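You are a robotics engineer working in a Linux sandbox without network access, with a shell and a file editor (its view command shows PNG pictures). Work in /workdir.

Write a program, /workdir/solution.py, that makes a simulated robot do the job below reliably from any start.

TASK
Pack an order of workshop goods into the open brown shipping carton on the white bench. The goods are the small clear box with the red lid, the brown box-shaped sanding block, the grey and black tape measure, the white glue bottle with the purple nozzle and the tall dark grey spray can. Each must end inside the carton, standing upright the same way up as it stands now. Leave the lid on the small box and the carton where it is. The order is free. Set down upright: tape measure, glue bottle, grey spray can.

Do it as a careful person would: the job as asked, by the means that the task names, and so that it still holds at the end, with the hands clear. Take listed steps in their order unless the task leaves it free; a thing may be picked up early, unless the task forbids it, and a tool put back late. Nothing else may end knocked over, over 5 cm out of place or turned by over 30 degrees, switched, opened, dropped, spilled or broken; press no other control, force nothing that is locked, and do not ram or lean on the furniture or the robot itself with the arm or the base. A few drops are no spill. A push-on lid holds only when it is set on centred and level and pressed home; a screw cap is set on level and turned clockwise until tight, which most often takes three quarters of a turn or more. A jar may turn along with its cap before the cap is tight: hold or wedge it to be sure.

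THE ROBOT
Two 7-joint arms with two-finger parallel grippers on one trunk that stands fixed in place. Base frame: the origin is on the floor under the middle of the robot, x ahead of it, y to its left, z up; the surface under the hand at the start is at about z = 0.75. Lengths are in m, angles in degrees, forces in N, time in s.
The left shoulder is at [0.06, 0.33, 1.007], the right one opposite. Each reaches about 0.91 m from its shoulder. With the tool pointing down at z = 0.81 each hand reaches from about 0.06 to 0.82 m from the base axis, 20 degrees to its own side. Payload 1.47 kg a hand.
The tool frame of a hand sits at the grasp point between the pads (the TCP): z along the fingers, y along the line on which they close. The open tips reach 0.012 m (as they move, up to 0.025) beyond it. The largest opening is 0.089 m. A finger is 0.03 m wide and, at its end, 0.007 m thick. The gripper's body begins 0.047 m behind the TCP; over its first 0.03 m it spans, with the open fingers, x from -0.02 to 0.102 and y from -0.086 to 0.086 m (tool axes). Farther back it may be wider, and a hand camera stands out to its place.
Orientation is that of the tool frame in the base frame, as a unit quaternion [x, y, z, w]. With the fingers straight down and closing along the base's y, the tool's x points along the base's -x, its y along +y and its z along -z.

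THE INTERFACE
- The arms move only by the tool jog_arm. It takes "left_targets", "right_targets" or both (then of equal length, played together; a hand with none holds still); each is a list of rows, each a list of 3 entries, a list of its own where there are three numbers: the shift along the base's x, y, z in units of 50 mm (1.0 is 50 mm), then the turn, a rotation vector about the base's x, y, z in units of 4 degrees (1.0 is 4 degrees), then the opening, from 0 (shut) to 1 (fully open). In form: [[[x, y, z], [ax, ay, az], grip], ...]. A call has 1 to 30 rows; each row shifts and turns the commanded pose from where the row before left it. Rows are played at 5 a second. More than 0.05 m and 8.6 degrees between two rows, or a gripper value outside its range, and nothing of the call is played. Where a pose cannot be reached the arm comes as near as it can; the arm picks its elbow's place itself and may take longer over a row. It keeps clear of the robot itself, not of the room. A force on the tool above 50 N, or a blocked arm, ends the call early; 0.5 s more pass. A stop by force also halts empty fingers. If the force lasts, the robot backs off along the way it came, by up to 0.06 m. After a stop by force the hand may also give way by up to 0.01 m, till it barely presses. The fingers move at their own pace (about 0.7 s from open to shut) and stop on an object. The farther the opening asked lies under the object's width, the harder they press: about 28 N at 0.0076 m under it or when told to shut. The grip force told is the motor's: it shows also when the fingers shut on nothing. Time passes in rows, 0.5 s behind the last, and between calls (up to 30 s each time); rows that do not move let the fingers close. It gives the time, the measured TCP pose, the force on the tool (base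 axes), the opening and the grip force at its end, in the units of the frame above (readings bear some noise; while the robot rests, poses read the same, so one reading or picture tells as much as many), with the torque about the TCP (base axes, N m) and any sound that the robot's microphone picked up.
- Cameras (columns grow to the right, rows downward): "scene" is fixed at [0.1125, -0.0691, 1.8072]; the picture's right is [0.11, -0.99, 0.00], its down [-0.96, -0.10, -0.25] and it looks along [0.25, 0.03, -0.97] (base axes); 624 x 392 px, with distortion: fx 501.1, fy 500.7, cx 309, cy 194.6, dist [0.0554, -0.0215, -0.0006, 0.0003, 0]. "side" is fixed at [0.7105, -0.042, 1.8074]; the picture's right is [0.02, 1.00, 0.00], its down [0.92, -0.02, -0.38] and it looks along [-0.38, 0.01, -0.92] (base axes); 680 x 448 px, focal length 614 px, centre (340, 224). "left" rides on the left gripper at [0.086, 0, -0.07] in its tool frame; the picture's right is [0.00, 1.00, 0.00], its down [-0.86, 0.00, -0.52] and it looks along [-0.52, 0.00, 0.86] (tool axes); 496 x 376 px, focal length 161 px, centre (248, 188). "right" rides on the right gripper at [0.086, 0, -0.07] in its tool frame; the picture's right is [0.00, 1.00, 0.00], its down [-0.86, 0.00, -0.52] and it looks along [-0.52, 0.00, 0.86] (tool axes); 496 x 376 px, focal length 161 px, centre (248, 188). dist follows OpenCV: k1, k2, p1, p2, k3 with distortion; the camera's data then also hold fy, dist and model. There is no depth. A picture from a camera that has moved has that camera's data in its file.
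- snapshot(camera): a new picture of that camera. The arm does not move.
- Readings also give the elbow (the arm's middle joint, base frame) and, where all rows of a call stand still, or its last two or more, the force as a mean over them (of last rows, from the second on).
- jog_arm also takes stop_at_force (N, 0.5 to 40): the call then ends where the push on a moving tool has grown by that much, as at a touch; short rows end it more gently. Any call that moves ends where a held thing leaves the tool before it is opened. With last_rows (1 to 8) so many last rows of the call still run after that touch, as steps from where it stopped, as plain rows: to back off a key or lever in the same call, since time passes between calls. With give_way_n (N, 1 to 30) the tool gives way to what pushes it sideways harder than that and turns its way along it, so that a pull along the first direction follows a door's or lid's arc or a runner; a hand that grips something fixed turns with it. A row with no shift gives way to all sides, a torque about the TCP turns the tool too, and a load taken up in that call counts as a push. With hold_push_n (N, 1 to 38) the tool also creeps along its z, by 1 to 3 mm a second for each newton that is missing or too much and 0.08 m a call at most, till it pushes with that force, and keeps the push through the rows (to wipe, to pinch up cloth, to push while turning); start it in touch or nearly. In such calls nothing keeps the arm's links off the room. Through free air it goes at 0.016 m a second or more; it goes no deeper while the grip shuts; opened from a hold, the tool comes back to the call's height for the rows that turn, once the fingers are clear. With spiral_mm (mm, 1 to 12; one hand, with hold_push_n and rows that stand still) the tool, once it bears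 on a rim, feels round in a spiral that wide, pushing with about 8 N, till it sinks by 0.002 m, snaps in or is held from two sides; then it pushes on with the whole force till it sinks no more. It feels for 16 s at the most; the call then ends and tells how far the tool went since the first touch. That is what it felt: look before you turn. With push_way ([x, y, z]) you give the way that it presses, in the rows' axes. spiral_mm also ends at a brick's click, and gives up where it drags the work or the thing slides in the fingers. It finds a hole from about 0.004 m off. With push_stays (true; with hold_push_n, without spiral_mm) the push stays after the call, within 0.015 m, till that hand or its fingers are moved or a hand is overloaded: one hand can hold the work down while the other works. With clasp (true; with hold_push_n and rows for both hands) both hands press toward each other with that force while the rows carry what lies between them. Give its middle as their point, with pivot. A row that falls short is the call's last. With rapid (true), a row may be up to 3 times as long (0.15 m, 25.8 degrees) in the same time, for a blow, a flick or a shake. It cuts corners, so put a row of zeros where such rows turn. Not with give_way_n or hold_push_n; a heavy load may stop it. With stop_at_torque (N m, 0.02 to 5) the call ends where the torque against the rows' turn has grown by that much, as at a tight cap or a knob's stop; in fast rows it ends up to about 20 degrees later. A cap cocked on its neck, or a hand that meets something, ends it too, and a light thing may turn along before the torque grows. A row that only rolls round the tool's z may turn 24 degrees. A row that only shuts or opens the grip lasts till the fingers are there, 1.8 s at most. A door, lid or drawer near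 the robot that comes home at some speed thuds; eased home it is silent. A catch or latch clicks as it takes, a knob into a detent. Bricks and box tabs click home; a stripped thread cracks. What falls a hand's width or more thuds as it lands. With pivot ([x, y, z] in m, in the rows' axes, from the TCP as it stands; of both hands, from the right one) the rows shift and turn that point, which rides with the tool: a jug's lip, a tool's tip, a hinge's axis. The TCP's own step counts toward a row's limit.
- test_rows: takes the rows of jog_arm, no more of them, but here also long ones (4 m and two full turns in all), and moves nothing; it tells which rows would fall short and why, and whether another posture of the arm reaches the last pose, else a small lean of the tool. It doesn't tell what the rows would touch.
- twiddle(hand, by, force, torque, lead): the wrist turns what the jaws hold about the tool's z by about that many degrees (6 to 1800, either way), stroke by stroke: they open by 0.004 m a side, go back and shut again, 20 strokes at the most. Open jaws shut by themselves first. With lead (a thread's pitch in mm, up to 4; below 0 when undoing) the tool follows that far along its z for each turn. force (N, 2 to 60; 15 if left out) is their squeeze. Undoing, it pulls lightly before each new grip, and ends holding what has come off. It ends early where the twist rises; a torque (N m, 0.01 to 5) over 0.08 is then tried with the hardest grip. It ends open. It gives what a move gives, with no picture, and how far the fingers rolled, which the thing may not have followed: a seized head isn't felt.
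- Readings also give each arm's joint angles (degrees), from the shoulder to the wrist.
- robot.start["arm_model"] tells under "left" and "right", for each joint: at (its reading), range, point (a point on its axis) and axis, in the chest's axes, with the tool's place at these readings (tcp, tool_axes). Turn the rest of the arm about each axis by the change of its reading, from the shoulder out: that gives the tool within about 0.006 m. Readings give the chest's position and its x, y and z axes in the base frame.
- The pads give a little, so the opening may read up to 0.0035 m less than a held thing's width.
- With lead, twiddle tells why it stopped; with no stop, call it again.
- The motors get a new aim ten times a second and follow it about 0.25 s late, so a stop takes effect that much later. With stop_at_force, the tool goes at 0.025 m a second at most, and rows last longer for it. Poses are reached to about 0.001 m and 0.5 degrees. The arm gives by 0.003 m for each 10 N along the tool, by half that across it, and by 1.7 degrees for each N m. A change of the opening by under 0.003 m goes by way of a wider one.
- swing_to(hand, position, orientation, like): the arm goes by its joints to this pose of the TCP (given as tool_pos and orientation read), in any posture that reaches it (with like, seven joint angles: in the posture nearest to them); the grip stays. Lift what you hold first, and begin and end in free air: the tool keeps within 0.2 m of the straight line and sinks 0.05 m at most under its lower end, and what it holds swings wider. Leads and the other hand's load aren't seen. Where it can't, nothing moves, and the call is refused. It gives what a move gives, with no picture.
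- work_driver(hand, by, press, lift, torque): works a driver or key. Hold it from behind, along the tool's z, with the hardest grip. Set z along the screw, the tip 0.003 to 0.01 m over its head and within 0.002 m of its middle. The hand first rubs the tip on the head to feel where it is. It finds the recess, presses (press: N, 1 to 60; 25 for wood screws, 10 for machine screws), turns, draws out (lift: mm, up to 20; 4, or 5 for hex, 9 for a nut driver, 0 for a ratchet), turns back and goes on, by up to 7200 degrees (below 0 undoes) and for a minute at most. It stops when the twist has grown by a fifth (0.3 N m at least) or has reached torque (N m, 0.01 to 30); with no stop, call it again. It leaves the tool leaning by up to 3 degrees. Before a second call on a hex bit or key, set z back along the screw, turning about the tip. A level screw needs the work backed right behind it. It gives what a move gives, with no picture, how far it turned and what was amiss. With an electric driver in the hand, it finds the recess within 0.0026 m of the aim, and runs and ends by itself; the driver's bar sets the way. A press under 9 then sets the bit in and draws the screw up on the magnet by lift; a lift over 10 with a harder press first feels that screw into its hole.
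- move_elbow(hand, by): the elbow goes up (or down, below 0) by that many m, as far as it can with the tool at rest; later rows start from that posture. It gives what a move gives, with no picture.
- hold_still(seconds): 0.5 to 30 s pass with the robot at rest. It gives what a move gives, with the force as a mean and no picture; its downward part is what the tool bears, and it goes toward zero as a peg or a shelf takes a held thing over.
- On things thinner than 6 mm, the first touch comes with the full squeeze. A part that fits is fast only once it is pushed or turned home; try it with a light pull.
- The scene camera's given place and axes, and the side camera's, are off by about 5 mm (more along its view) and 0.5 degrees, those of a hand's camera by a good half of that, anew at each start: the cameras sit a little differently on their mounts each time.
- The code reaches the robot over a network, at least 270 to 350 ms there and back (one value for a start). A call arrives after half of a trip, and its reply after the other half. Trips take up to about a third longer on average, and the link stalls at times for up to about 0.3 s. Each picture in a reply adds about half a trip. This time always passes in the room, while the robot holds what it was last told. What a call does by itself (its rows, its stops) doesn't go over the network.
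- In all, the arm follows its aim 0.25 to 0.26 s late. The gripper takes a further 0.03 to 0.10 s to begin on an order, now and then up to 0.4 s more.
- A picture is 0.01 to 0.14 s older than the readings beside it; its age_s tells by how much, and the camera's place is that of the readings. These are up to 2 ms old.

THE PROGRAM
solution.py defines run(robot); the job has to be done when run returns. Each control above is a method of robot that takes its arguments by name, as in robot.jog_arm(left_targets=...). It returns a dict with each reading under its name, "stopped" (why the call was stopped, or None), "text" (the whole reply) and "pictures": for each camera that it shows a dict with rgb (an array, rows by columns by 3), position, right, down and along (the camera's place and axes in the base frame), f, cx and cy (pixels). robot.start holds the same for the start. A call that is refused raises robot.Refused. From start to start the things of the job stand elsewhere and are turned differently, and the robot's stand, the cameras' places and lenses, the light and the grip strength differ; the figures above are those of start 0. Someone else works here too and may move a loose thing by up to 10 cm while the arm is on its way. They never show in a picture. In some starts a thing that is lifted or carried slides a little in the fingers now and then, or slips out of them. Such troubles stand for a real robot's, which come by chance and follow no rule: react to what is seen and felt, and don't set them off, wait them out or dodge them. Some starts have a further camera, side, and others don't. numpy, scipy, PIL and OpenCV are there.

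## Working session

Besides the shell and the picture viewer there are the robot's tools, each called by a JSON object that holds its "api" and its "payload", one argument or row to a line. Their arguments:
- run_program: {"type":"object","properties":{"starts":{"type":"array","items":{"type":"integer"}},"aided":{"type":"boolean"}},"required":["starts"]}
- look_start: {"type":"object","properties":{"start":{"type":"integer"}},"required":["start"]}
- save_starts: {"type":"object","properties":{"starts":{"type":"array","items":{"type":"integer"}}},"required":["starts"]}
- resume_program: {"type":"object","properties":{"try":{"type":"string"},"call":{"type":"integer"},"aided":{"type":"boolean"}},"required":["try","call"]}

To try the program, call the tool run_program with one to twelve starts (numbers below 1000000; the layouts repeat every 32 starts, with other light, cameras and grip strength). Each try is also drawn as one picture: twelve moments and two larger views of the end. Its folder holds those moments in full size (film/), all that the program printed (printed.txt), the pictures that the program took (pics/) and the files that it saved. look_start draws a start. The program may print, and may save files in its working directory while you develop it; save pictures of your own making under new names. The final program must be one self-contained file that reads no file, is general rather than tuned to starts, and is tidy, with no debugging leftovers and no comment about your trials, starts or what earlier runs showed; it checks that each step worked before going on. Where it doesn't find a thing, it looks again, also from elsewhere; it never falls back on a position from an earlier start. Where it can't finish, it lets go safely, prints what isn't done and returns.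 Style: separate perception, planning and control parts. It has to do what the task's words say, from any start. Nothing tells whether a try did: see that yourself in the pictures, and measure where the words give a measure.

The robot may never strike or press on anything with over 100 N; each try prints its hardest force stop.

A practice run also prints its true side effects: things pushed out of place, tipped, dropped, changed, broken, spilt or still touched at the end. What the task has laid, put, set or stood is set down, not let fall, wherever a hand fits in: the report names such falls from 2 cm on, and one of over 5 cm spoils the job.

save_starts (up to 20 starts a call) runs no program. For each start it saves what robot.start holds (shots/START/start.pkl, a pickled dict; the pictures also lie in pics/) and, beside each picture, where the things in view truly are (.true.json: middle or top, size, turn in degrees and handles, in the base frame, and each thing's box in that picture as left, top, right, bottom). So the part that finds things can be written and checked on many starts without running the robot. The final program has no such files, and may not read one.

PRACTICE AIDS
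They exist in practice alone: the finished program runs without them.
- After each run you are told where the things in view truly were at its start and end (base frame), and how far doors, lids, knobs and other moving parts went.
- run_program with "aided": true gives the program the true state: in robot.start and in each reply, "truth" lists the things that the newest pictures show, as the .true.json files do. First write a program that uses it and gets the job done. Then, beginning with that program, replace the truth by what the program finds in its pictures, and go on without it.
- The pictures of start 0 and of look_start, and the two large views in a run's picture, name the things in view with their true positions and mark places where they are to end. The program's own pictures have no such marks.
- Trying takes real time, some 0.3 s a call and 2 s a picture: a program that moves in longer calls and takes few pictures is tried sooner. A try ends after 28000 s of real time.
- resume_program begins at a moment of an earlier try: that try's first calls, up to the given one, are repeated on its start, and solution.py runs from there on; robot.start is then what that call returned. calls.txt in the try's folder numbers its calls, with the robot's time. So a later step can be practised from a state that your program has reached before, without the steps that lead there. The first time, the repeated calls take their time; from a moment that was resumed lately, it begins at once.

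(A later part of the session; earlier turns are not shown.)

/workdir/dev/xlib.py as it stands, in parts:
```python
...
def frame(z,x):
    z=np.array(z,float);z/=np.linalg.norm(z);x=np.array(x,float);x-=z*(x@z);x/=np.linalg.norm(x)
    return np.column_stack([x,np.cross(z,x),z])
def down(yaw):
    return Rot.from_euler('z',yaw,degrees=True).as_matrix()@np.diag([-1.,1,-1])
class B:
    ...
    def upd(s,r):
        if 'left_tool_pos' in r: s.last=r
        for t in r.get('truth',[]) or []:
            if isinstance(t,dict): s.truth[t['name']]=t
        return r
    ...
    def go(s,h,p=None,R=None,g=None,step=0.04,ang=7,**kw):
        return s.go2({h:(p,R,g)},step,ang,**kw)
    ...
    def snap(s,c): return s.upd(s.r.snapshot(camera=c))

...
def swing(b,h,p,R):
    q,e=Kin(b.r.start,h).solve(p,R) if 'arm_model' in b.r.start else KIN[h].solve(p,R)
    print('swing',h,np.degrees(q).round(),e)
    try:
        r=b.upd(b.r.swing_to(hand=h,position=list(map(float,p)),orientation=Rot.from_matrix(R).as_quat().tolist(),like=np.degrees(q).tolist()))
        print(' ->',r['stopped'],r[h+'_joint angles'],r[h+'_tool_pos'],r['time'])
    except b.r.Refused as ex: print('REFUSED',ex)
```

View /workdir/tmp/g.png

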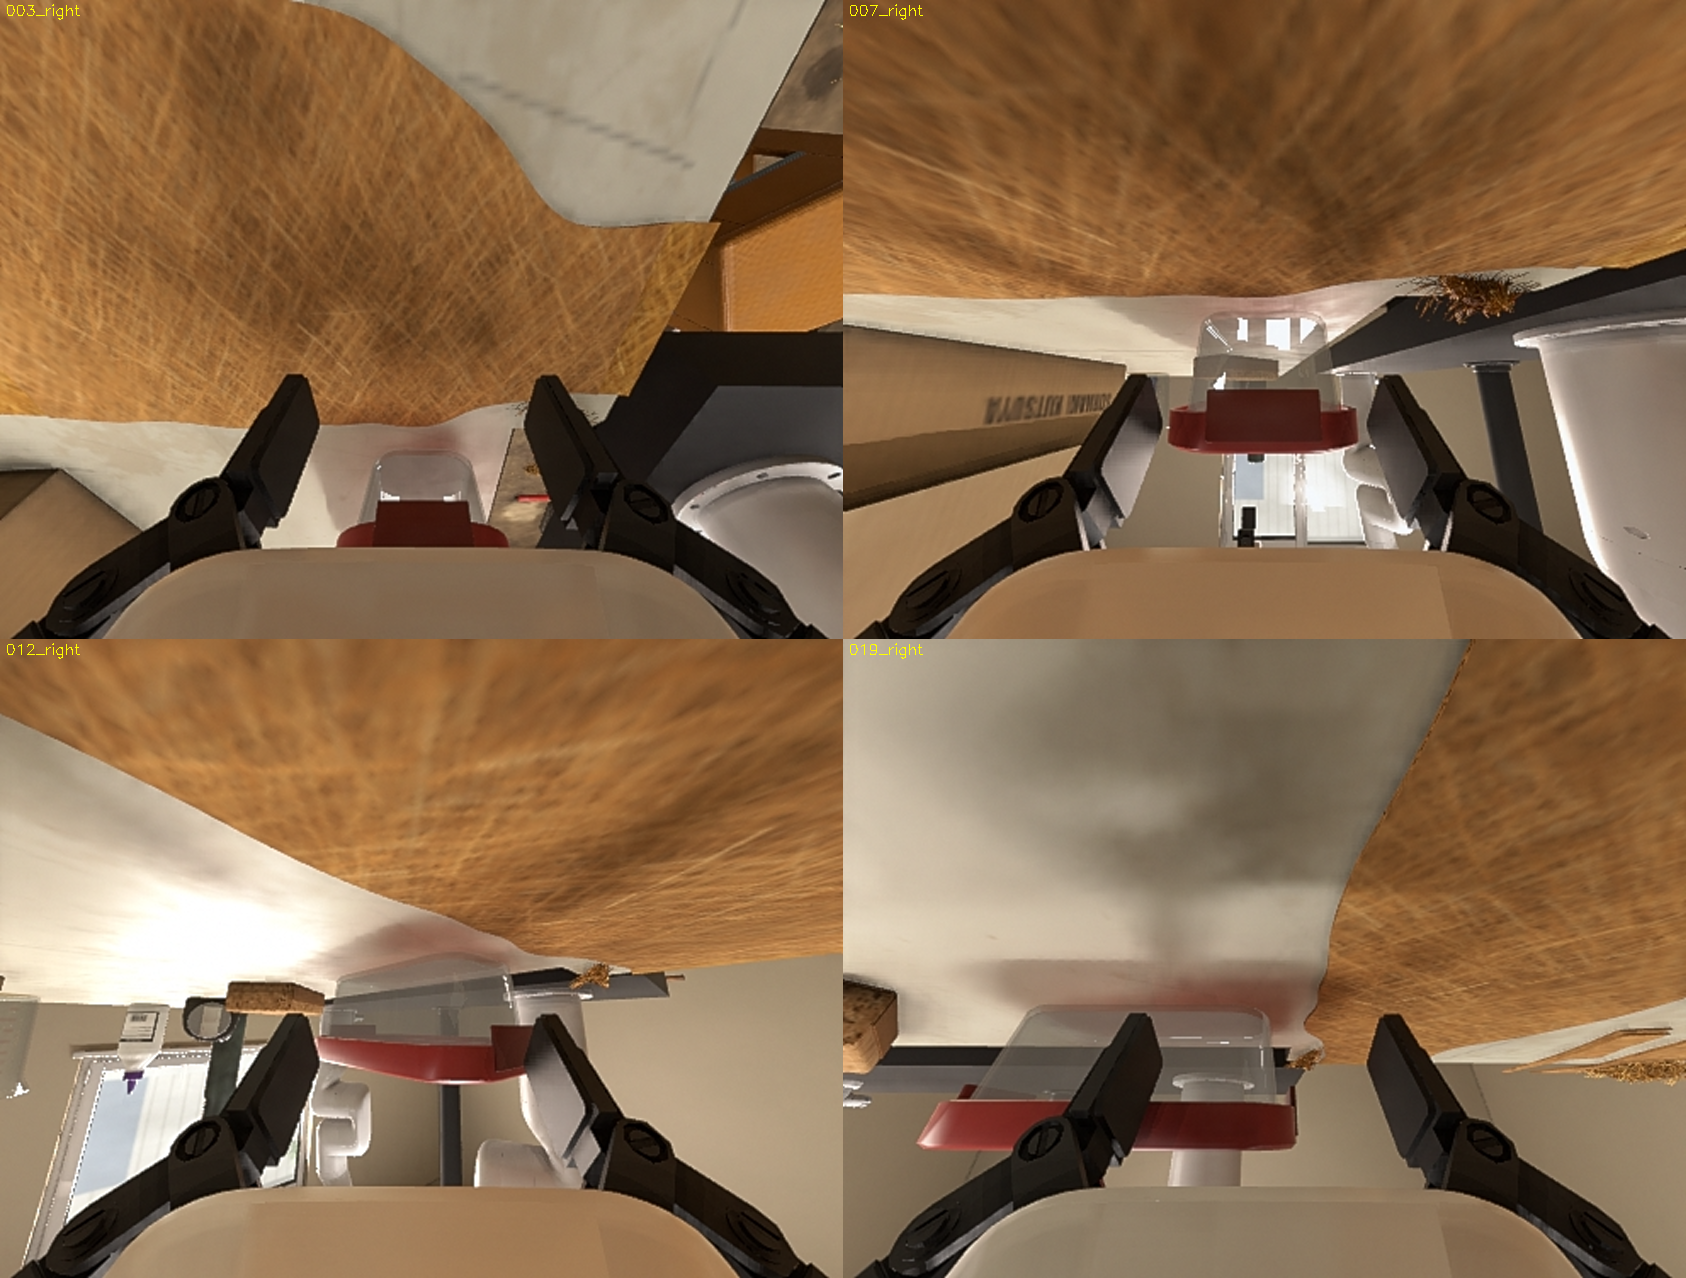

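```bash
cd /workdir; cat > dev/e2.py <<'E'
def run(robot):
    b=B(robot)
    swing(b,'right',[0.40,-0.45,1.05],down(90))
    b.go('right',[0.45,-0.34,0.9],down(90),g=0)
    b.go('right',[0.45,-0.34,0.79],down(90))
    b.go('right',[0.45,-0.34,0.76],down(90),step=0.002,stop_at_force=2)
    b.go('right',[0.45,-0.34,0.86],down(90))
    for x in (0.35,0.37,0.376,0.382,0.39,0.40):
        b.go('right',[x,-0.34,0.85],down(90))
        b.go('right',[x,-0.34,0.82],down(90),step=0.001,stop_at_force=2)
        b.go('right',[x,-0.34,0.85],down(90))
    b.snap('right')
    print(b.truth['lid'],b.truth['peg box'])
E
cat dev/xlib.py dev/e2.py > solution.py
```

```text
(no output)
```

{"api": "run_program", "payload": {
  "starts": [28],
  "aided": true
}}

```text
start 28: the program ran to its end; ended at 45 s after 24 calls; force stops 0; side effects: none; picture: runs/005_start28/film.png
truly, at the start (base frame, m): peg box middle [0.35, -0.34, 0.78], turned -90.0 degrees; carton top [0.741, -0.213, 0.756], turned -87.0 degrees; sanding block middle [0.484, -0.197, 0.765], turned 85.0 degrees; tape measure middle [0.352, -0.071, 0.783], turned -4.0 degrees; glue bottle middle [0.385, 0.192, 0.837], turned 100.0 degrees; grey primer can middle [0.516, 0.042, 0.857], turned -69.0 degrees; open cardboard box middle [0.738, -0.215, 0.86], turned -87.0 degrees; lid middle [0.35, -0.34, 0.809], turned -90.0 degrees; long coir sheet middle [0.425, -0.529, 0.751], its own corners [[0.226, -0.464, 0.751], [0.228, -0.564, 0.751], [0.622, -0.626, 0.751], [0.629, -0.446, 0.751]], 100% lying open; pale coir ply middle [0.415, -0.529, 0.752], its own corners [[0.246, -0.465, 0.752], [0.249, -0.564, 0.752], [0.582, -0.626, 0.752], [0.587, -0.443, 0.752]], 100% lying open; tiny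 coir wisp middle [0.266, -0.448, 0.754]
truly, at the end (base frame, m): peg box middle [0.349, -0.34, 0.78], turned -90.0 degrees; carton top [0.741, -0.213, 0.756], turned -87.0 degrees; sanding block middle [0.484, -0.197, 0.765], turned 85.0 degrees; tape measure middle [0.352, -0.071, 0.783], turned -4.0 degrees; glue bottle middle [0.385, 0.192, 0.837], turned 100.0 degrees; grey primer can middle [0.516, 0.042, 0.857], turned -69.0 degrees; lid middle [0.349, -0.34, 0.809], turned -90.0 degrees; tiny coir wisp middle [0.266, -0.448, 0.754]; pale coir ply middle [0.415, -0.529, 0.752], its own corners [[0.246, -0.465, 0.752], [0.249, -0.564, 0.752], [0.582, -0.626, 0.752], [0.587, -0.443, 0.752]], 100% lying open; long coir sheet middle [0.425, -0.529, 0.751], its own corners [[0.226, -0.464, 0.751], [0.228, -0.564, 0.751], [0.622, -0.626, 0.751], [0.629, -0.446, 0.751]], 100% lying open; open cardboard box middle [0.738, -0.215, 0.86], turned -87.0 degrees; narrow coir offcut middle [0.305, -0.682, 0.753], its own corners [[0.263, -0.677, 0.753], [0.275, -0.709, 0.753], [0.343, -0.685, 0.753], [0.339, -0.658, 0.753]], 100% lying open; pointed coir offcut middle [0.267, -0.682, 0.751], its own corners [[0.189, -0.684, 0.751], [0.189, -0.69, 0.751], [0.347, -0.683, 0.751], [0.342, -0.654, 0.751]], 100% lying open; fine coir wisp middle [0.61, -0.69, 0.754]; shaggy coir mat middle [0.367, -0.768, 0.751], its own corners [[0.171, -0.732, 0.748], [0.179, -0.805, 0.749], [0.558, -0.811, 0.752], [0.563, -0.726, 0.752]], 100% lying open
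changed by as much as was asked; the commanded pose now lies on the row's line, as far along as the tool got
right at [ 0.3706 -0.34    0.8382] err 0.0182 0.3 w 0.0 gf 21.7 F [-0.7, 0.0, 0.6] T [0.0, 0.03, 0.01]
right at [ 0.3702 -0.3402  0.8502] err 0.0003 0.4 w 0.0 gf 22.8 F [0.2, 0.3, 0.9] T [0.01, 0.04, -0.01]
right at [ 0.3762 -0.3401  0.8501] err 0.0002 0.4 w 0.0 gf 23.5 F [-0.1, 0.3, 0.3] T [0.03, 0.02, -0.02]
STOP stopped in row 14 (right hand): the force on the tool changed by as much as was asked; the commanded pose now lies on the row's line, as far along as the tool got
right at [ 0.376  -0.3391  0.8384] err 0.0184 0.2 w 0.0 gf 21.5 F [0.1, 0.1, 0.1] T [0.01, 0.02, 0.0]
right at [ 0.3758 -0.3397  0.8504] err 0.0005 0.3 w 0.0 gf 22.8 F [-0.9, 0.4, 0.0] T [0.01, 0.01, 0.0]
right at [ 0.3816 -0.3406  0.8499] err 0.0007 0.2 w 0.0 gf 22.2 F [0.9, 0.6, 0.8] T [0.01, 0.02, -0.02]
STOP stopped in row 9 (right hand): the force on the tool changed by as much as was asked; the commanded pose now lies on the row's line, as far along as the tool got
right at [ 0.383  -0.341   0.8423] err 0.0223 0.2 w 0.0 gf 22.8 F [0.0, 0.3, 0.6] T [0.01, 0.05, 0.0]
right at [ 0.3818 -0.34    0.8501] err 0.0002 0.5 w 0.0 gf 23.2 F [-0.6, -0.2, 0.6] T [0.0, 0.01, 0.0]
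right at [ 0.3899 -0.3399  0.8499] err 0.0002 0.4 w 0.0 gf 22.8 F [0.0, -0.2, -0.3] T [0.02, -0.01, 0.01]
STOP stopped in row 9 (right hand): the force on the tool changed by as much as was asked; the commanded pose now lies on the row's line, as far along as the tool got
right at [ 0.3895 -0.3395  0.8422] err 0.0222 0.3 w 0.0 gf 22.5 F [-1.2, 0.4, 0.4] T [0.02, -0.01, -0.03]
right at [ 0.3893 -0.3406  0.8512] err 0.0015 0.5 w 0.0 gf 22.2 F [-0.5, 0.1, 0.8] T [0.04, 0.01, 0.02]
right at [ 0.4015 -0.3408  0.8489] err 0.0020 0.4 w 0.0 gf 23.2 F [0.6, 0.2, 0.2] T [0.01, 0.04, 0.01]
STOP stopped in row 9 (right hand): the force on the tool changed by as much as was asked; the commanded pose now lies on the row's line, as far along as the tool got
right at [ 0.4005 -0.3402  0.842 ] err 0.0220 0.4 w 0.0 gf 22.2 F [1.3, -0.5, 0.2] T [0.03, 0.01, 0.0]
right at [ 0.399  -0.34    0.8512] err 0.0016 0.5 w 0.0 gf 22.4 F [-0.5, -0.4, 0.9] T [0.01, 0.02, 0.0]
{'name': 'lid', 'centre': [0.349, -0.34, 0.809], 'size': [0.17, 0.098, 0.017], 'yaw': -90.0, 'tilt': 0, 'foot_top_z': [0.801, 0.818]} {'name': 'peg box', 'centre': [0.349, -0.34, 0.78], 'size': [0.162, 0.09, 0.061], 'yaw': -90.0, 'tilt': 0, 'foot_top_z': [0.75, 0.811]}
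```

```bash
cd /workdir; grep -A1 STOP runs/005_start28/printed.txt | grep ' at '
```

```text
right at [ 0.4512 -0.3401  0.7743] err 0.0144 0.4 w 0.0 gf 22.9 F [0.0, 0.3, 0.9] T [0.03, -0.01, 0.04]
right at [ 0.3492 -0.3398  0.8384] err 0.0184 0.3 w 0.0 gf 21.6 F [-0.2, -0.4, 0.0] T [0.03, -0.02, -0.02]
right at [ 0.3706 -0.34    0.8382] err 0.0182 0.3 w 0.0 gf 21.7 F [-0.7, 0.0, 0.6] T [0.0, 0.03, 0.01]
right at [ 0.376  -0.3391  0.8384] err 0.0184 0.2 w 0.0 gf 21.5 F [0.1, 0.1, 0.1] T [0.01, 0.02, 0.0]
right at [ 0.383  -0.341   0.8423] err 0.0223 0.2 w 0.0 gf 22.8 F [0.0, 0.3, 0.6] T [0.01, 0.05, 0.0]
right at [ 0.3895 -0.3395  0.8422] err 0.0222 0.3 w 0.0 gf 22.5 F [-1.2, 0.4, 0.4] T [0.02, -0.01, -0.03]
right at [ 0.4005 -0.3402  0.842 ] err 0.0220 0.4 w 0.0 gf 22.2 F [1.3, -0.5, 0.2] T [0.03, 0.01, 0.0]
```

```bash
cd /workdir; cat > dev/e3.py <<'E'
def tr(b,cam='scene'):
    b.snap(cam);print('   ',{k:v for k,v in b.truth['lid'].items() if k in('centre','yaw','tilt','foot_top_z')},{k:v for k,v in b.truth['peg box'].items() if k in('centre','yaw','tilt','foot_top_z')})
def run(robot):
    b=B(robot)
    swing(b,'right',[0.40,-0.40,1.05],down(90))
    x=0.35+0.042
    b.go('right',[x,-0.34,0.86],down(90),g=0.33)
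    b.go('right',[x,-0.34,0.845],down(90))
    r=b.go('right',[x,-0.34,0.82],down(90),step=0.001,stop_at_force=2)
    z=r['right_tool_pos'][2]
    b.go('right',[x,-0.34,z+0.0005],down(90),g=0)
    b.go('right',[x,-0.34,z+0.0005],down(90),g=0)
    tr(b,'right')
    b.go('right',[x,-0.34,z+0.02],down(90),step=0.004)
    tr(b,'right')
    b.go('right',[x,-0.34,z+0.1],down(90),step=0.01)
    tr(b,'right')
    print(b.upd(robot.hold_still(seconds=5))['right_force'])
    tr(b,'right')
    b.go('right',[x,-0.44,z+0.1],down(60),step=0.04)
    b.go('right',[x,-0.34,z+0.1],down(90),step=0.04)
    tr(b,'right');tr(b,'side')
    b.go('right',[x,-0.34,z+0.02],down(90),step=0.01)
    b.go('right',[x,-0.34,z-0.005],down(90),step=0.002,stop_at_force=3)
    b.go('right',None,None,g=0.33)
    b.go('right',[x,-0.34,z+0.05],down(90),step=0.01)
    tr(b,'right')
E
cat dev/xlib.py dev/e3.py > solution.py
```

```text
(no output)
```

{"api": "run_program", "payload": {
  "starts": [28],
  "aided": true
}}

```text
start 28: the program ran to its end; ended at 39 s after 22 calls; force stops 0; side effects: none; picture: runs/006_start28/film.png
truly, at the start (base frame, m): peg box middle [0.35, -0.34, 0.78], turned -90.0 degrees; carton top [0.741, -0.213, 0.756], turned -87.0 degrees; sanding block middle [0.484, -0.197, 0.765], turned 85.0 degrees; tape measure middle [0.352, -0.071, 0.783], turned -4.0 degrees; glue bottle middle [0.385, 0.192, 0.837], turned 100.0 degrees; grey primer can middle [0.516, 0.042, 0.857], turned -69.0 degrees; open cardboard box middle [0.738, -0.215, 0.86], turned -87.0 degrees; lid middle [0.35, -0.34, 0.809], turned -90.0 degrees; long coir sheet middle [0.425, -0.529, 0.751], its own corners [[0.226, -0.464, 0.751], [0.228, -0.564, 0.751], [0.622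, -0.626, 0.751], [0.629, -0.446, 0.751]], 100% lying open; pale coir ply middle [0.415, -0.529, 0.752], its own corners [[0.246, -0.465, 0.752], [0.249, -0.564, 0.752], [0.582, -0.626, 0.752], [0.587, -0.443, 0.752]], 100% lying open; tiny coir wisp middle [0.266, -0.448, 0.754]
truly, at the end (base frame, m): peg box middle [0.347, -0.339, 0.78], turned -90.0 degrees; carton top [0.741, -0.213, 0.756], turned -87.0 degrees; sanding block middle [0.484, -0.197, 0.765], turned 85.0 degrees; tape measure middle [0.352, -0.071, 0.783], turned -4.0 degrees; glue bottle middle [0.385, 0.192, 0.837], turned 100.0 degrees; grey primer can middle [0.516, 0.042, 0.857], turned -69.0 degrees; lid middle [0.347, -0.339, 0.809], turned -90.0 degrees; tiny coir wisp middle [0.266, -0.448, 0.754]; pale coir ply middle [0.415, -0.529, 0.752], its own corners [[0.246, -0.465, 0.752], [0.249, -0.564, 0.752], [0.582, -0.626, 0.752], [0.587, -0.443, 0.752]], 100% lying open; long coir sheet middle [0.425, -0.529, 0.751], its own corners [[0.226, -0.464, 0.751], [0.228, -0.564, 0.751], [0.622, -0.626, 0.751], [0.629, -0.446, 0.751]], 100% lying open; open cardboard box middle [0.738, -0.215, 0.86], turned -87.0 degrees; narrow coir offcut middle [0.305, -0.682, 0.753], its own corners [[0.263, -0.677, 0.753], [0.275, -0.709, 0.753], [0.343, -0.685, 0.753], [0.339, -0.658, 0.753]], 100% lying open; pointed coir offcut middle [0.267, -0.682, 0.751], its own corners [[0.189, -0.684, 0.751], [0.189, -0.69, 0.751], [0.347, -0.683, 0.751], [0.342, -0.654, 0.751]], 100% lying open; fine coir wisp middle [0.61, -0.69, 0.754]
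0.3398  0.842 ] err 0.0029 0.2 w 0.0 gf 21.7 F [-0.1, -1.5, 8.7] T [-0.04, 0.02, -0.07]
    {'centre': [0.35, -0.34, 0.809], 'yaw': -90.0, 'tilt': 0, 'foot_top_z': [0.801, 0.818]} {'centre': [0.35, -0.34, 0.78], 'yaw': -90.0, 'tilt': 0, 'foot_top_z': [0.75, 0.811]}
STOP stopped in row 4 (right hand): the held thing left the tool; the commanded pose is now the measured one
right at [ 0.3889 -0.3391  0.8434] err 0.0158 0.4 w 0.0 gf 22.4 F [-0.4, -0.3, 0.8] T [-0.02, -0.02, -0.03]
    {'centre': [0.349, -0.339, 0.809], 'yaw': -90.0, 'tilt': 0, 'foot_top_z': [0.801, 0.818]} {'centre': [0.349, -0.339, 0.78], 'yaw': -90.0, 'tilt': 0, 'foot_top_z': [0.75, 0.811]}
right at [ 0.3917 -0.3408  0.9389] err 0.0009 0.2 w 0.0 gf 23.1 F [-1.2, 0.1, 0.2] T [0.0, -0.01, 0.03]
    {'centre': [0.349, -0.339, 0.809], 'yaw': -90.0, 'tilt': 0, 'foot_top_z': [0.801, 0.818]} {'centre': [0.349, -0.339, 0.78], 'yaw': -90.0, 'tilt': 0, 'foot_top_z': [0.75, 0.811]}
[0.6, 0.5, 0.8]
    {'centre': [0.349, -0.339, 0.809], 'yaw': -90.0, 'tilt': 0, 'foot_top_z': [0.801, 0.818]} {'centre': [0.349, -0.339, 0.78], 'yaw': -90.0, 'tilt': 0, 'foot_top_z': [0.75, 0.811]}
right at [ 0.3934 -0.44    0.9385] err 0.0015 0.3 w 0.0 gf 23.2 F [-0.6, 0.2, -0.8] T [-0.03, 0.02, 0.01]
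right at [ 0.3899 -0.3397  0.938 ] err 0.0023 0.6 w 0.0 gf 22.9 F [-0.5, 0.3, -0.2] T [-0.01, -0.02, 0.01]
    {'centre': [0.349, -0.339, 0.809], 'yaw': -90.0, 'tilt': 0, 'foot_top_z': [0.801, 0.818]} {'centre': [0.349, -0.339, 0.78], 'yaw': -90.0, 'tilt': 0, 'foot_top_z': [0.75, 0.811]}
    {'centre': [0.349, -0.339, 0.809], 'yaw': -90.0, 'tilt': 0, 'foot_top_z': [0.801, 0.818]} {'centre': [0.349, -0.339, 0.78], 'yaw': -90.0, 'tilt': 0, 'foot_top_z': [0.75, 0.811]}
right at [ 0.3931 -0.3387  0.8598] err 0.0019 0.2 w 0.0 gf 22.6 F [-0.3, 0.3, 0.4] T [0.0, -0.04, -0.02]
STOP stopped in row 11 (right hand): the force on the tool changed by as much as was asked; the commanded pose now lies on the row's line, as far along as the tool got
right at [ 0.3934 -0.3402  0.8423] err 0.0085 0.2 w 0.0 gf 22.6 F [-0.9, -1.0, 1.1] T [-0.01, 0.0, -0.01]
right at [ 0.3924 -0.3408  0.8417] err 0.0000 0.0 w 0.0287 gf 0.1 F [0.5, 0.8, 0.6] T [-0.02, -0.03, -0.06]
right at [ 0.3915 -0.3393  0.8899] err 0.0013 0.4 w 0.0287 gf 0.0 F [0.2, -0.5, 0.3] T [-0.02, 0.0, 0.0]
    {'centre': [0.347, -0.339, 0.809], 'yaw': -90.0, 'tilt': 0, 'foot_top_z': [0.801, 0.818]} {'centre': [0.347, -0.339, 0.78], 'yaw': -90.0, 'tilt': 0, 'foot_top_z': [0.75, 0.811]}
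```

```bash
cd /workdir; head -12 runs/006_start28/printed.txt | cut -c1-200; ls runs/006_start28/pics; python3 - <<'E'
import cv2,glob
f=sorted(glob.glob('/workdir/runs/006_start28/pics/*right.png'))[1]
im=cv2.imread(f)[120:340,100:400]
cv2.imwrite('/workdir/tmp/g.png',cv2.resize(im,None,fx=3,fy=3,interpolation=cv2.INTER_CUBIC))
E
```

```text
swing right [-12. -26.  -0. 128.   0.  78.  78.] 3.462428098332062e-16
 -> None [-11.8, -25.8, 0.2, 128.1, 0.1, 77.6, 78.0] [0.4001, -0.3999, 1.0495] 5.5
right at [ 0.3906 -0.3395  0.8598] err 0.0015 0.4 w 0.0295 gf 0.1 F [-0.2, 0.6, 0.3] T [-0.06, -0.02, -0.01]
right at [ 0.3923 -0.3399  0.8456] err 0.0007 0.2 w 0.0295 gf 0.1 F [-0.4, -0.6, -0.7] T [-0.01, 0.03, 0.03]
STOP stopped in row 9 (right hand): the force on the tool changed by as much as was asked; the commanded pose now lies on the row's line, as far along as the tool got
right at [ 0.3937 -0.3409  0.8389] err 0.0190 0.2 w 0.0295 gf 0.3 F [0.0, 0.1, 0.7] T [0.02, 0.0, 0.04]
right at [ 0.3933 -0.3399  0.842 ] err 0.0029 0.4 w 0.0 gf 22.1 F [-0.4, -2.0, 5.4] T [0.0, 0.02, 0.02]
right at [ 0.3932 -0.3398  0.842 ] err 0.0029 0.2 w 0.0 gf 21.7 F [-0.1, -1.5, 8.7] T [-0.04, 0.02, -0.07]
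    {'centre': [0.35, -0.34, 0.809], 'yaw': -90.0, 'tilt': 0, 'foot_top_z': [0.801, 0.818]} {'centre': [0.35, -0.34, 0.78], 'yaw': -90.0, 'tilt': 0, 'foot_top_z': [0.75, 0.811]}
STOP stopped in row 4 (right hand): the held thing left the tool; the commanded pose is now the measured one
right at [ 0.3889 -0.3391  0.8434] err 0.0158 0.4 w 0.0 gf 22.4 F [-0.4, -0.3, 0.8] T [-0.02, -0.02, -0.03]
    {'centre': [0.349, -0.339, 0.809], 'yaw': -90.0, 'tilt': 0, 'foot_top_z': [0.801, 0.818]} {'centre': [0.349, -0.339, 0.78], 'yaw': -90.0, 'tilt': 0, 'foot_top_z': [0.75, 0.811]}
000_left.json
000_left.png
000_right.json
000_right.png
000_scene.json
000_scene.png
000_side.json
000_side.png
009_right.json
009_right.png
011_right.json
011_right.png
014_right.json
014_right.png
017_right.json
017_right.png
020_right.json
020_right.png
021_side.json
021_side.png
028_right.json
028_right.png
```

View /workdir/tmp/g.png

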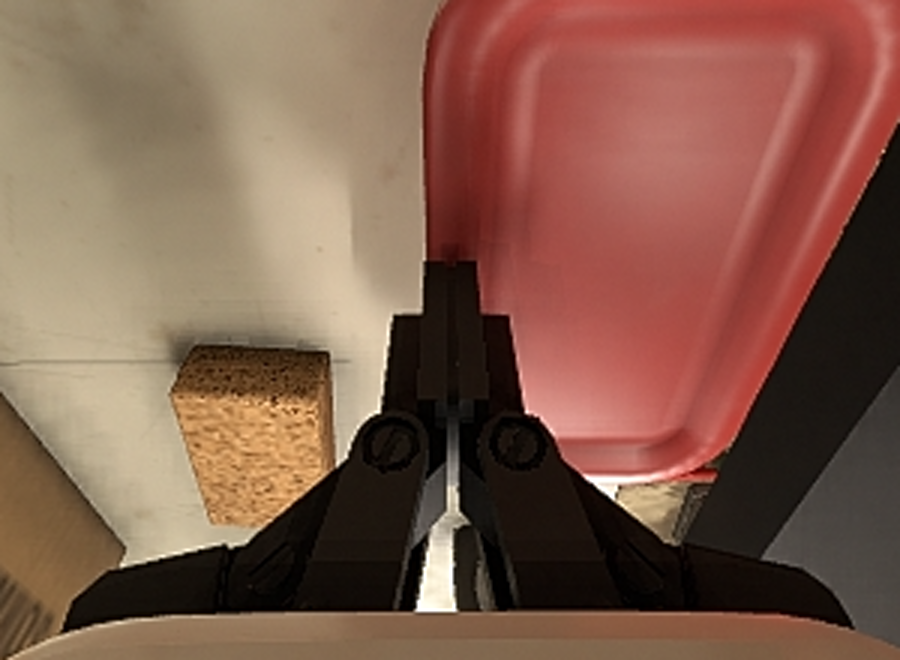

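```bash
cd /workdir; cat > dev/e4.py <<'E'
def tr(b,cam='right'):
    b.snap(cam)
    print('   TR',{k:v for k,v in b.truth['lid'].items() if k in('centre','yaw','tilt')},{k:v for k,v in b.truth['peg box'].items() if k in('centre','tilt','foot_top_z')})
def run(robot):
    b=B(robot)
    swing(b,'right',[0.38,-0.45,1.0],down(-90))
    for th,se,ztip in TESTS:
        print('=====',th,se,ztip)
        c=np.array(b.truth['lid']['centre']);yaw=b.truth['lid']['yaw']
        a=np.array([-np.cos(np.radians(yaw)),-np.sin(np.radians(yaw)),0]) # inward
        t=np.radians(th);z=a*np.sin(t)+np.array([0,0,-np.cos(t)]);R=frame(z,a)
        edge=c-a*(0.085-se);edge[2]=0.801
        mid=edge-R[:,0]*0.015
        tip=mid+z*((mid[2]-0.015*np.sin(t)-ztip)/np.cos(t))
        p=tip-z*0.015
        b.go('right',p-a*0.025+[0,0,0.07],R,g=1)
        b.go('right',p-a*0.025,R,step=0.015)
        b.go('right',p,R,step=0.003)
        tr(b)
        for g in (0.97,0.93,0.88,0.83,0.7): b.go('right',p,R,g=g)
        tr(b)
        b.go('right',p+[0,0,0.015],R,step=0.003)
        tr(b)
        if b.truth['peg box']['foot_top_z'][0]>0.753:
            b.go('right',p+[0,0,0.04],R,step=0.01)
            print(b.upd(robot.hold_still(seconds=4))['right_force'])
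            tr(b)
        b.go('right',p,R,step=0.004)
        b.go('right',p,R,g=1)
        b.go('right',p-a*0.025,R,step=0.01)
        b.go('right',p-a*0.025+[0,0,0.07],R)
        tr(b)
E
(cat dev/xlib.py dev/e4.py; echo "TESTS=[(45,0.004,0.755),(30,0.005,0.755),(20,0.006,0.755),(0,0.013,0.775),(0,0.001,0.775)]") > solution.py
```

```text
(no output)
```

{"api": "run_program", "payload": {
  "starts": [28],
  "aided": true
}}

```text
start 28: the program ran to its end; ended at 117 s after 86 calls; force stops 0; side effects: none; picture: runs/007_start28/film.png
truly, at the start (base frame, m): peg box middle [0.35, -0.34, 0.78], turned -90.0 degrees; carton top [0.741, -0.213, 0.756], turned -87.0 degrees; sanding block middle [0.484, -0.197, 0.765], turned 85.0 degrees; tape measure middle [0.352, -0.071, 0.783], turned -4.0 degrees; glue bottle middle [0.385, 0.192, 0.837], turned 100.0 degrees; grey primer can middle [0.516, 0.042, 0.857], turned -69.0 degrees; open cardboard box middle [0.738, -0.215, 0.86], turned -87.0 degrees; lid middle [0.35, -0.34, 0.809], turned -90.0 degrees; long coir sheet middle [0.425, -0.529, 0.751], its own corners [[0.226, -0.464, 0.751], [0.228, -0.564, 0.751], [0.622, -0.626, 0.751], [0.629, -0.446, 0.751]], 100% lying open; pale coir ply middle [0.415, -0.529, 0.752], its own corners [[0.246, -0.465, 0.752], [0.249, -0.564, 0.752], [0.582, -0.626, 0.752], [0.587, -0.443, 0.752]], 100% lying open; tiny coir wisp middle [0.266, -0.448, 0.754]
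truly, at the end (base frame, m): peg box middle [0.351, -0.328, 0.78], turned -92.0 degrees; carton top [0.741, -0.213, 0.756], turned -87.0 degrees; sanding block middle [0.484, -0.197, 0.765], turned 85.0 degrees; tape measure middle [0.352, -0.071, 0.783], turned -4.0 degrees; glue bottle middle [0.385, 0.192, 0.837], turned 100.0 degrees; grey primer can middle [0.516, 0.042, 0.857], turned -69.0 degrees; lid middle [0.351, -0.328, 0.809], turned -92.0 degrees; tiny coir wisp middle [0.266, -0.448, 0.754]; pale coir ply middle [0.415, -0.529, 0.752], its own corners [[0.246, -0.465, 0.752], [0.249, -0.564, 0.752], [0.582, -0.626, 0.752], [0.587, -0.443, 0.752]], 100% lying open; long coir sheet middle [0.425, -0.529, 0.751], its own corners [[0.226, -0.464, 0.751], [0.228, -0.564, 0.751], [0.622, -0.626, 0.751], [0.629, -0.446, 0.751]], 100% lying open; narrow coir offcut middle [0.305, -0.682, 0.753], its own corners [[0.263, -0.677, 0.753], [0.275, -0.709, 0.753], [0.343, -0.685, 0.753], [0.339, -0.658, 0.753]], 100% lying open; pointed coir offcut middle [0.267, -0.682, 0.751], its own corners [[0.189, -0.684, 0.751], [0.189, -0.69, 0.751], [0.347, -0.683, 0.751], [0.342, -0.654, 0.751]], 100% lying open; shaggy coir mat middle [0.367, -0.768, 0.751], its own corners [[0.171, -0.732, 0.748], [0.179, -0.805, 0.749], [0.558, -0.811, 0.752], [0.563, -0.726, 0.752]], 100% lying open; coir fluff middle [0.237, -0.783, 0.758]; fine coir wisp middle [0.61, -0.69, 0.754]
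169  0.7899] err 0.0003 0.2 w 0.0621 gf 0.1 F [0.1, -1.1, 1.3] T [0.05, 0.05, 0.0]
right at [ 0.3473 -0.4167  0.7894] err 0.0009 0.3 w 0.0888 gf 0.1 F [-0.3, 0.0, 0.7] T [0.0, 0.01, 0.02]
right at [ 0.3474 -0.4419  0.7897] err 0.0004 0.1 w 0.0888 gf 0.1 F [-1.2, -0.9, 0.6] T [0.01, 0.02, 0.0]
right at [ 0.3471 -0.4402  0.8609] err 0.0020 0.1 w 0.0888 gf 0.1 F [-0.2, -0.5, 0.6] T [0.02, -0.05, 0.01]
   TR {'centre': [0.351, -0.328, 0.809], 'yaw': -92.0, 'tilt': 0} {'centre': [0.351, -0.328, 0.78], 'tilt': 0, 'foot_top_z': [0.75, 0.811]}
===== 0 0.001 0.775
right at [ 0.3468 -0.4526  0.8588] err 0.0014 0.1 w 0.0888 gf 0.0 F [0.6, 0.3, 0.1] T [-0.03, 0.0, 0.01]
right at [ 0.3462 -0.4526  0.7905] err 0.0010 0.1 w 0.0888 gf 0.1 F [0.0, 0.3, 0.6] T [-0.01, -0.03, 0.0]
right at [ 0.3478 -0.427   0.7893] err 0.0007 0.3 w 0.0888 gf 0.0 F [-0.7, 0.1, 0.3] T [0.02, 0.0, -0.02]
   TR {'centre': [0.351, -0.328, 0.809], 'yaw': -92.0, 'tilt': 0} {'centre': [0.351, -0.328, 0.78], 'tilt': 0, 'foot_top_z': [0.75, 0.811]}
right at [ 0.3479 -0.4267  0.7893] err 0.0008 0.3 w 0.0858 gf 0.0 F [0.6, 0.4, -0.4] T [0.0, 0.02, -0.01]
right at [ 0.3468 -0.4265  0.7905] err 0.0010 0.3 w 0.0827 gf 0.1 F [0.4, -0.1, -0.6] T [-0.01, -0.05, -0.02]
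right at [ 0.3476 -0.4276  0.7906] err 0.0009 0.2 w 0.0778 gf 0.0 F [0.5, -0.3, 0.0] T [0.0, 0.01, 0.0]
right at [ 0.3478 -0.4267  0.7904] err 0.0005 0.2 w 0.074 gf 0.0 F [0.1, -0.2, -0.5] T [0.03, 0.0, 0.0]
right at [ 0.347  -0.4264  0.7893] err 0.0010 0.3 w 0.0618 gf 0.0 F [0.9, -0.5, -0.1] T [0.01, 0.0, -0.01]
   TR {'centre': [0.351, -0.328, 0.809], 'yaw': -92.0, 'tilt': 0} {'centre': [0.351, -0.328, 0.78], 'tilt': 0, 'foot_top_z': [0.75, 0.811]}
right at [ 0.3471 -0.4276  0.8046] err 0.0009 0.5 w 0.0618 gf 0.0 F [0.5, 0.7, 0.5] T [0.01, 0.01, -0.03]
   TR {'centre': [0.351, -0.328, 0.809], 'yaw': -92.0, 'tilt': 0} {'centre': [0.351, -0.328, 0.78], 'tilt': 0, 'foot_top_z': [0.75, 0.811]}
right at [ 0.3477 -0.4269  0.7897] err 0.0003 0.3 w 0.0618 gf 0.0 F [0.2, 0.7, 0.4] T [-0.02, 0.07, 0.01]
right at [ 0.3479 -0.427   0.791 ] err 0.0011 0.3 w 0.089 gf 0.0 F [-0.3, -0.6, -1.0] T [0.0, -0.02, 0.0]
right at [ 0.3464 -0.4513  0.7901] err 0.0007 0.3 w 0.089 gf 0.1 F [0.2, -0.4, -0.3] T [-0.01, 0.01, -0.03]
right at [ 0.3473 -0.4494  0.8599] err 0.0026 0.3 w 0.089 gf 0.0 F [0.3, 0.1, -0.3] T [0.0, -0.05, 0.0]
   TR {'centre': [0.351, -0.328, 0.809], 'yaw': -92.0, 'tilt': 0} {'centre': [0.351, -0.328, 0.78], 'tilt': 0, 'foot_top_z': [0.75, 0.811]}
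```

```bash
cd /workdir; sed -E "s/right at //; s/ F \[.*//; s/'//g; s/centre: //g; s/foot_top_z://" runs/007_start28/printed.txt | awk '/=====/{n=0} {n++; if(n==1|| (n>3 && n<17)) print}' | cut -c1-150 | head -58
```

```text
swing right [ -21.  -26.   -0.  137.    0.   70. -111.] 5.210605397265899e-16
===== 45 0.004 0.755
[ 0.3508 -0.4175  0.7765] err 0.0009 0.6 w 0.0888 gf 0.1
   TR {[0.35, -0.34, 0.809], yaw: -90.0, tilt: 0} {[0.35, -0.34, 0.78], tilt: 0,  [0.75, 0.811]}
[ 0.3498 -0.4173  0.7765] err 0.0004 0.4 w 0.0859 gf 0.0
[ 0.3499 -0.4174  0.7765] err 0.0003 0.3 w 0.0831 gf 0.2
[ 0.3502 -0.4175  0.7764] err 0.0003 0.2 w 0.0778 gf 0.0
[ 0.3502 -0.4175  0.7764] err 0.0003 0.2 w 0.0741 gf 0.0
[ 0.3493 -0.4172  0.7754] err 0.0011 0.2 w 0.0621 gf 0.8
   TR {[0.351, -0.333, 0.809], yaw: -92.0, tilt: 0} {[0.351, -0.333, 0.78], tilt: 0,  [0.75, 0.811]}
[ 0.35   -0.4169  0.7906] err 0.0008 0.4 w 0.0621 gf 0.0
   TR {[0.351, -0.331, 0.809], yaw: -92.0, tilt: 0} {[0.351, -0.331, 0.78], tilt: 0,  [0.75, 0.811]}
[ 0.3499 -0.4173  0.7769] err 0.0007 0.3 w 0.0621 gf 0.1
[ 0.3505 -0.4182  0.7762] err 0.0009 0.3 w 0.0889 gf 0.0
[ 0.3498 -0.4431  0.7759] err 0.0008 0.2 w 0.0889 gf 0.1
===== 30 0.005 0.755
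[ 0.3484 -0.4127  0.7743] err 0.0015 0.3 w 0.0889 gf 0.0
   TR {[0.351, -0.331, 0.809], yaw: -92.0, tilt: 0} {[0.351, -0.331, 0.78], tilt: 0,  [0.75, 0.811]}
[ 0.3478 -0.414   0.7757] err 0.0006 0.6 w 0.0861 gf 0.1
[ 0.349  -0.4133  0.7755] err 0.0009 0.2 w 0.0828 gf 0.1
[ 0.3475 -0.4138  0.7762] err 0.0010 0.5 w 0.0782 gf 0.1
[ 0.3481 -0.4135  0.7758] err 0.0003 0.4 w 0.0738 gf 0.2
[ 0.3483 -0.4138  0.7754] err 0.0003 0.2 w 0.062 gf 0.0
   TR {[0.351, -0.331, 0.809], yaw: -92.0, tilt: 0} {[0.351, -0.331, 0.78], tilt: 0,  [0.75, 0.811]}
[ 0.3479 -0.4129  0.7901] err 0.0008 0.4 w 0.062 gf 0.2
   TR {[0.351, -0.33, 0.81], yaw: -92.0, tilt: 0} {[0.351, -0.33, 0.781], tilt: 0,  [0.75, 0.811]}
[ 0.3481 -0.4146  0.7756] err 0.0011 0.2 w 0.062 gf 0.0
[ 0.3482 -0.4136  0.7754] err 0.0001 0.3 w 0.0888 gf 0.0
[ 0.3471 -0.4384  0.7751] err 0.0004 0.6 w 0.0888 gf 0.0
===== 20 0.006 0.755
[ 0.3475 -0.4153  0.7746] err 0.0007 0.3 w 0.0888 gf 0.1
   TR {[0.351, -0.33, 0.809], yaw: -92.0, tilt: 0} {[0.351, -0.33, 0.78], tilt: 0,  [0.75, 0.811]}
[ 0.3483 -0.4143  0.7742] err 0.0009 0.5 w 0.086 gf 0.1
[ 0.348  -0.4156  0.7739] err 0.0005 0.3 w 0.0827 gf 0.0
[ 0.348  -0.4156  0.7739] err 0.0005 0.3 w 0.078 gf 0.2
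[ 0.3484 -0.4145  0.7749] err 0.0010 0.4 w 0.0737 gf 0.0
[ 0.3483 -0.4159  0.7744] err 0.0008 0.2 w 0.062 gf 0.4
   TR {[0.351, -0.33, 0.809], yaw: -92.0, tilt: 0} {[0.351, -0.33, 0.78], tilt: 0,  [0.75, 0.811]}
[ 0.3476 -0.415   0.789 ] err 0.0005 0.1 w 0.062 gf 0.0
   TR {[0.351, -0.33, 0.809], yaw: -92.0, tilt: 0} {[0.351, -0.33, 0.78], tilt: 0,  [0.75, 0.811]}
[ 0.3483 -0.4144  0.7746] err 0.0009 0.3 w 0.062 gf 0.5
[ 0.348  -0.4154  0.7734] err 0.0009 0.3 w 0.0887 gf 0.1
[ 0.3468 -0.4409  0.7747] err 0.0010 0.2 w 0.0887 gf 0.1
===== 0 0.013 0.775
[ 0.3497 -0.4185  0.7898] err 0.0023 0.1 w 0.0887 gf 0.0
   TR {[0.351, -0.33, 0.809], yaw: -92.0, tilt: 0} {[0.351, -0.33, 0.78], tilt: 0,  [0.75, 0.811]}
[ 0.3481 -0.4168  0.7899] err 0.0002 0.3 w 0.086 gf 0.1
[ 0.348  -0.4177  0.79  ] err 0.0008 0.2 w 0.0827 gf 0.0
[ 0.3483 -0.4161  0.791 ] err 0.0014 0.2 w 0.0778 gf 0.0
[ 0.3481 -0.4174  0.7898] err 0.0005 0.4 w 0.0741 gf 0.0
[ 0.348  -0.4173  0.7898] err 0.0004 0.5 w 0.0621 gf 0.1
   TR {[0.351, -0.329, 0.809], yaw: -92.0, tilt: 0} {[0.351, -0.329, 0.78], tilt: 0,  [0.75, 0.811]}
[ 0.3484 -0.4164  0.8055] err 0.0009 0.2 w 0.0621 gf 0.1
   TR {[0.351, -0.328, 0.809], yaw: -91.0, tilt: 0} {[0.351, -0.328, 0.78], tilt: 0,  [0.75, 0.811]}
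[ 0.3477 -0.4169  0.7899] err 0.0003 0.2 w 0.0621 gf 0.1
[ 0.3473 -0.4167  0.7894] err 0.0009 0.3 w 0.0888 gf 0.1
[ 0.3474 -0.4419  0.7897] err 0.0004 0.1 w 0.0888 gf 0.1
===== 0 0.001 0.775
```

```bash
cd /workdir; python3 - <<'E'
import cv2,glob,numpy as np
fs=sorted(glob.glob('/workdir/runs/007_start28/pics/*right.png'))
print(fs)
ims=[cv2.resize(cv2.imread(fs[i])[100:340,120:380],None,fx=2.2,fy=2.2,interpolation=cv2.INTER_CUBIC) for i in (1,2,5,6,13,14)]
cv2.imwrite('/workdir/tmp/g.png',np.hstack([np.vstack(ims[i:i+2]) for i in (0,2,4)]))
E
```

```text
['/workdir/runs/007_start28/pics/000_right.png', '/workdir/runs/007_start28/pics/006_right.png', '/workdir/runs/007_start28/pics/014_right.png', '/workdir/runs/007_start28/pics/016_right.png', '/workdir/runs/007_start28/pics/022_right.png', '/workdir/runs/007_start28/pics/027_right.png', '/workdir/runs/007_start28/pics/034_right.png', '/workdir/runs/007_start28/pics/037_right.png', '/workdir/runs/007_start28/pics/043_right.png', '/workdir/runs/007_start28/pics/048_right.png', '/workdir/runs/007_start28/pics/055_right.png', '/workdir/runs/007_start28/pics/057_right.png', '/workdir/runs/007_start28/pics/064_right.png', '/workdir/runs/007_start28/pics/069_right.png', '/workdir/runs/007_start28/pics/076_right.png', '/workdir/runs/007_start28/pics/078_right.png', '/workdir/runs/007_start28/pics/084_right.png', '/workdir/runs/007_start28/pics/089_right.png', '/workdir/runs/007_start28/pics/097_right.png', '/workdir/runs/007_start28/pics/099_right.png', '/workdir/runs/007_start28/pics/105_right.png']
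```

View /workdir/tmp/g.png

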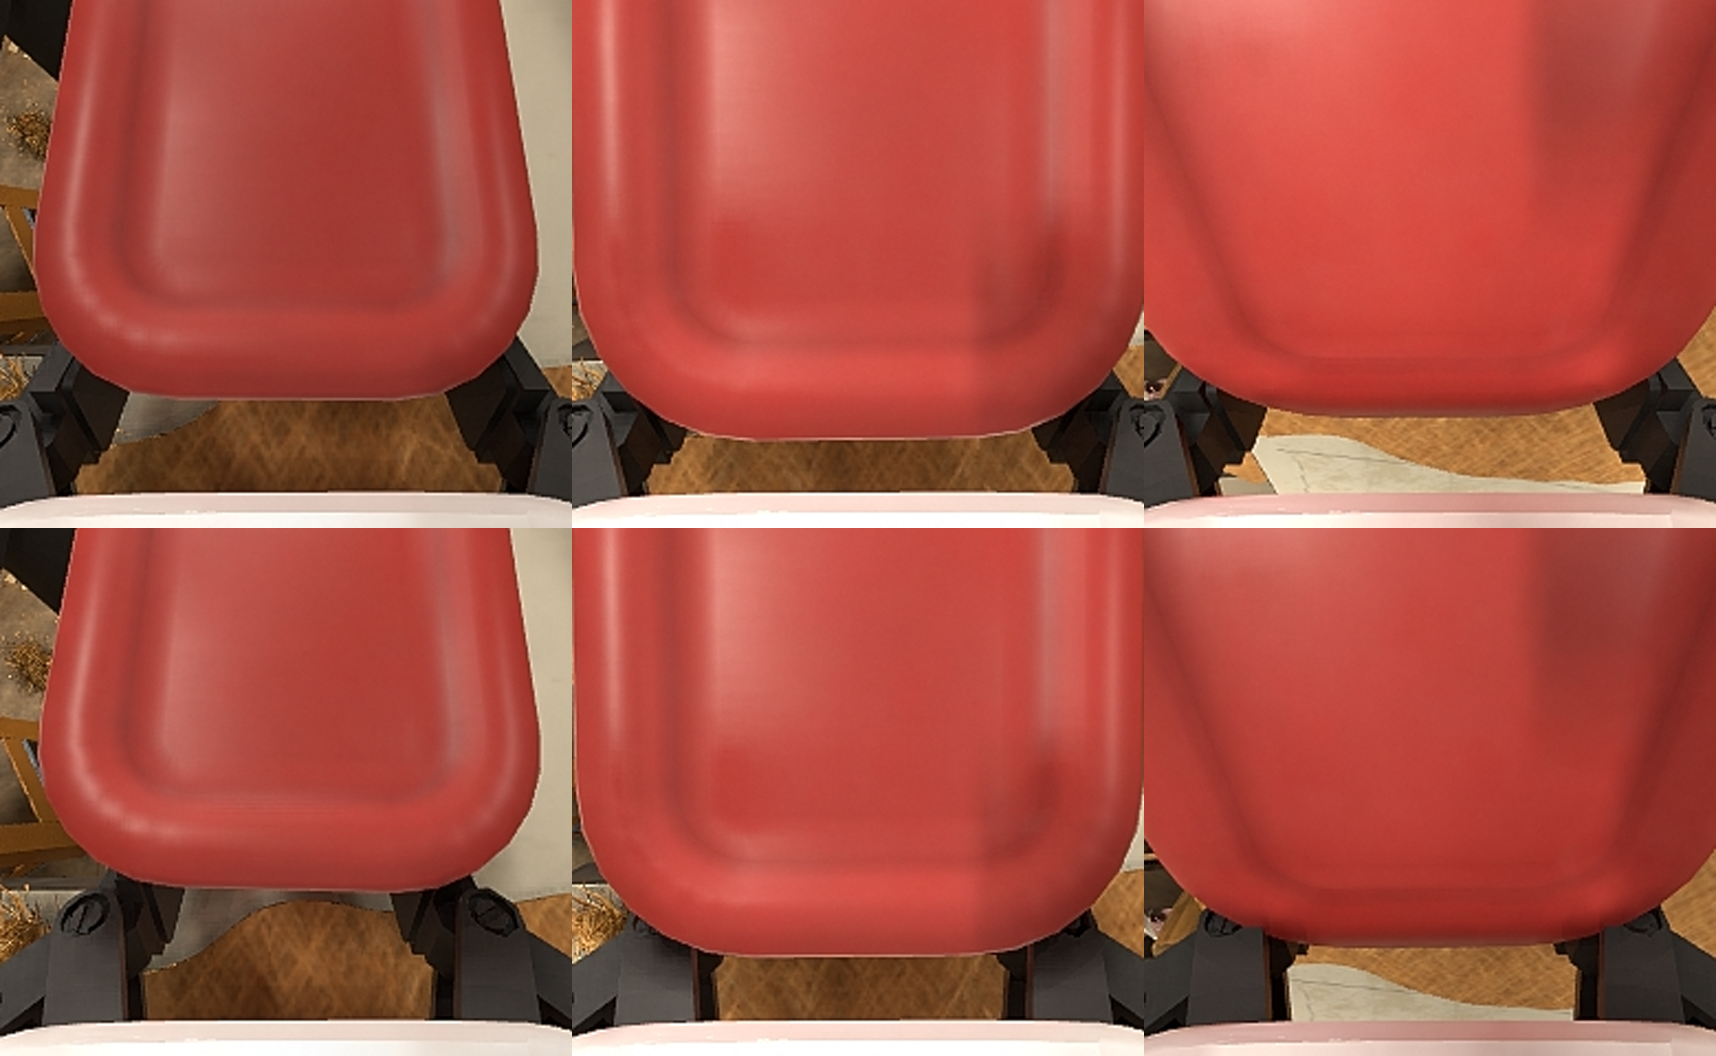

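```bash
cd /workdir; cat > dev/e5.py <<'E'
def tr(b,cam='right'):
    b.snap(cam);return np.array(b.truth['lid']['centre']),b.truth['lid']['yaw']
def run(robot):
    import builtins
    b=B(robot);pr=builtins.print
    swing(b,'right',[0.38,-0.45,1.0],down(-90))
    for g,z in TESTS:
        c,yaw=tr(b)
        a=np.array([-np.cos(np.radians(yaw)),-np.sin(np.radians(yaw)),0]);R=frame([0,0,-1],a)
        p=c-a*(0.085+0.015);p[2]=z
        b.go('right',p-a*0.01+[0,0,0.07],R,g=g)
        b.go('right',p-a*0.01,R,step=0.015)
        for s in (0.01,0.02,0.03,0.04,0.05):
            r=b.go('right',p+a*s,R,step=0.003)
            c2,y2=tr(b)
            pr('RES',g,z,s,'edge s=%.4f'%((np.array(r['right_tool_pos'])-c2)@a+0.1),c2,y2)
            if (c2-c)@a>0.003: break
        b.go('right',p-a*0.01,R,step=0.01)
        b.go('right',p-a*0.01+[0,0,0.07],R)
E
(cat dev/xlib.py dev/e5.py; echo "TESTS=[(1,0.79),(1,0.822),(0.8,0.826),(0.6,0.83),(0.8,0.79),(0.6,0.79),(0.2,0.79)]") > solution.py
```

```text
(no output)
```

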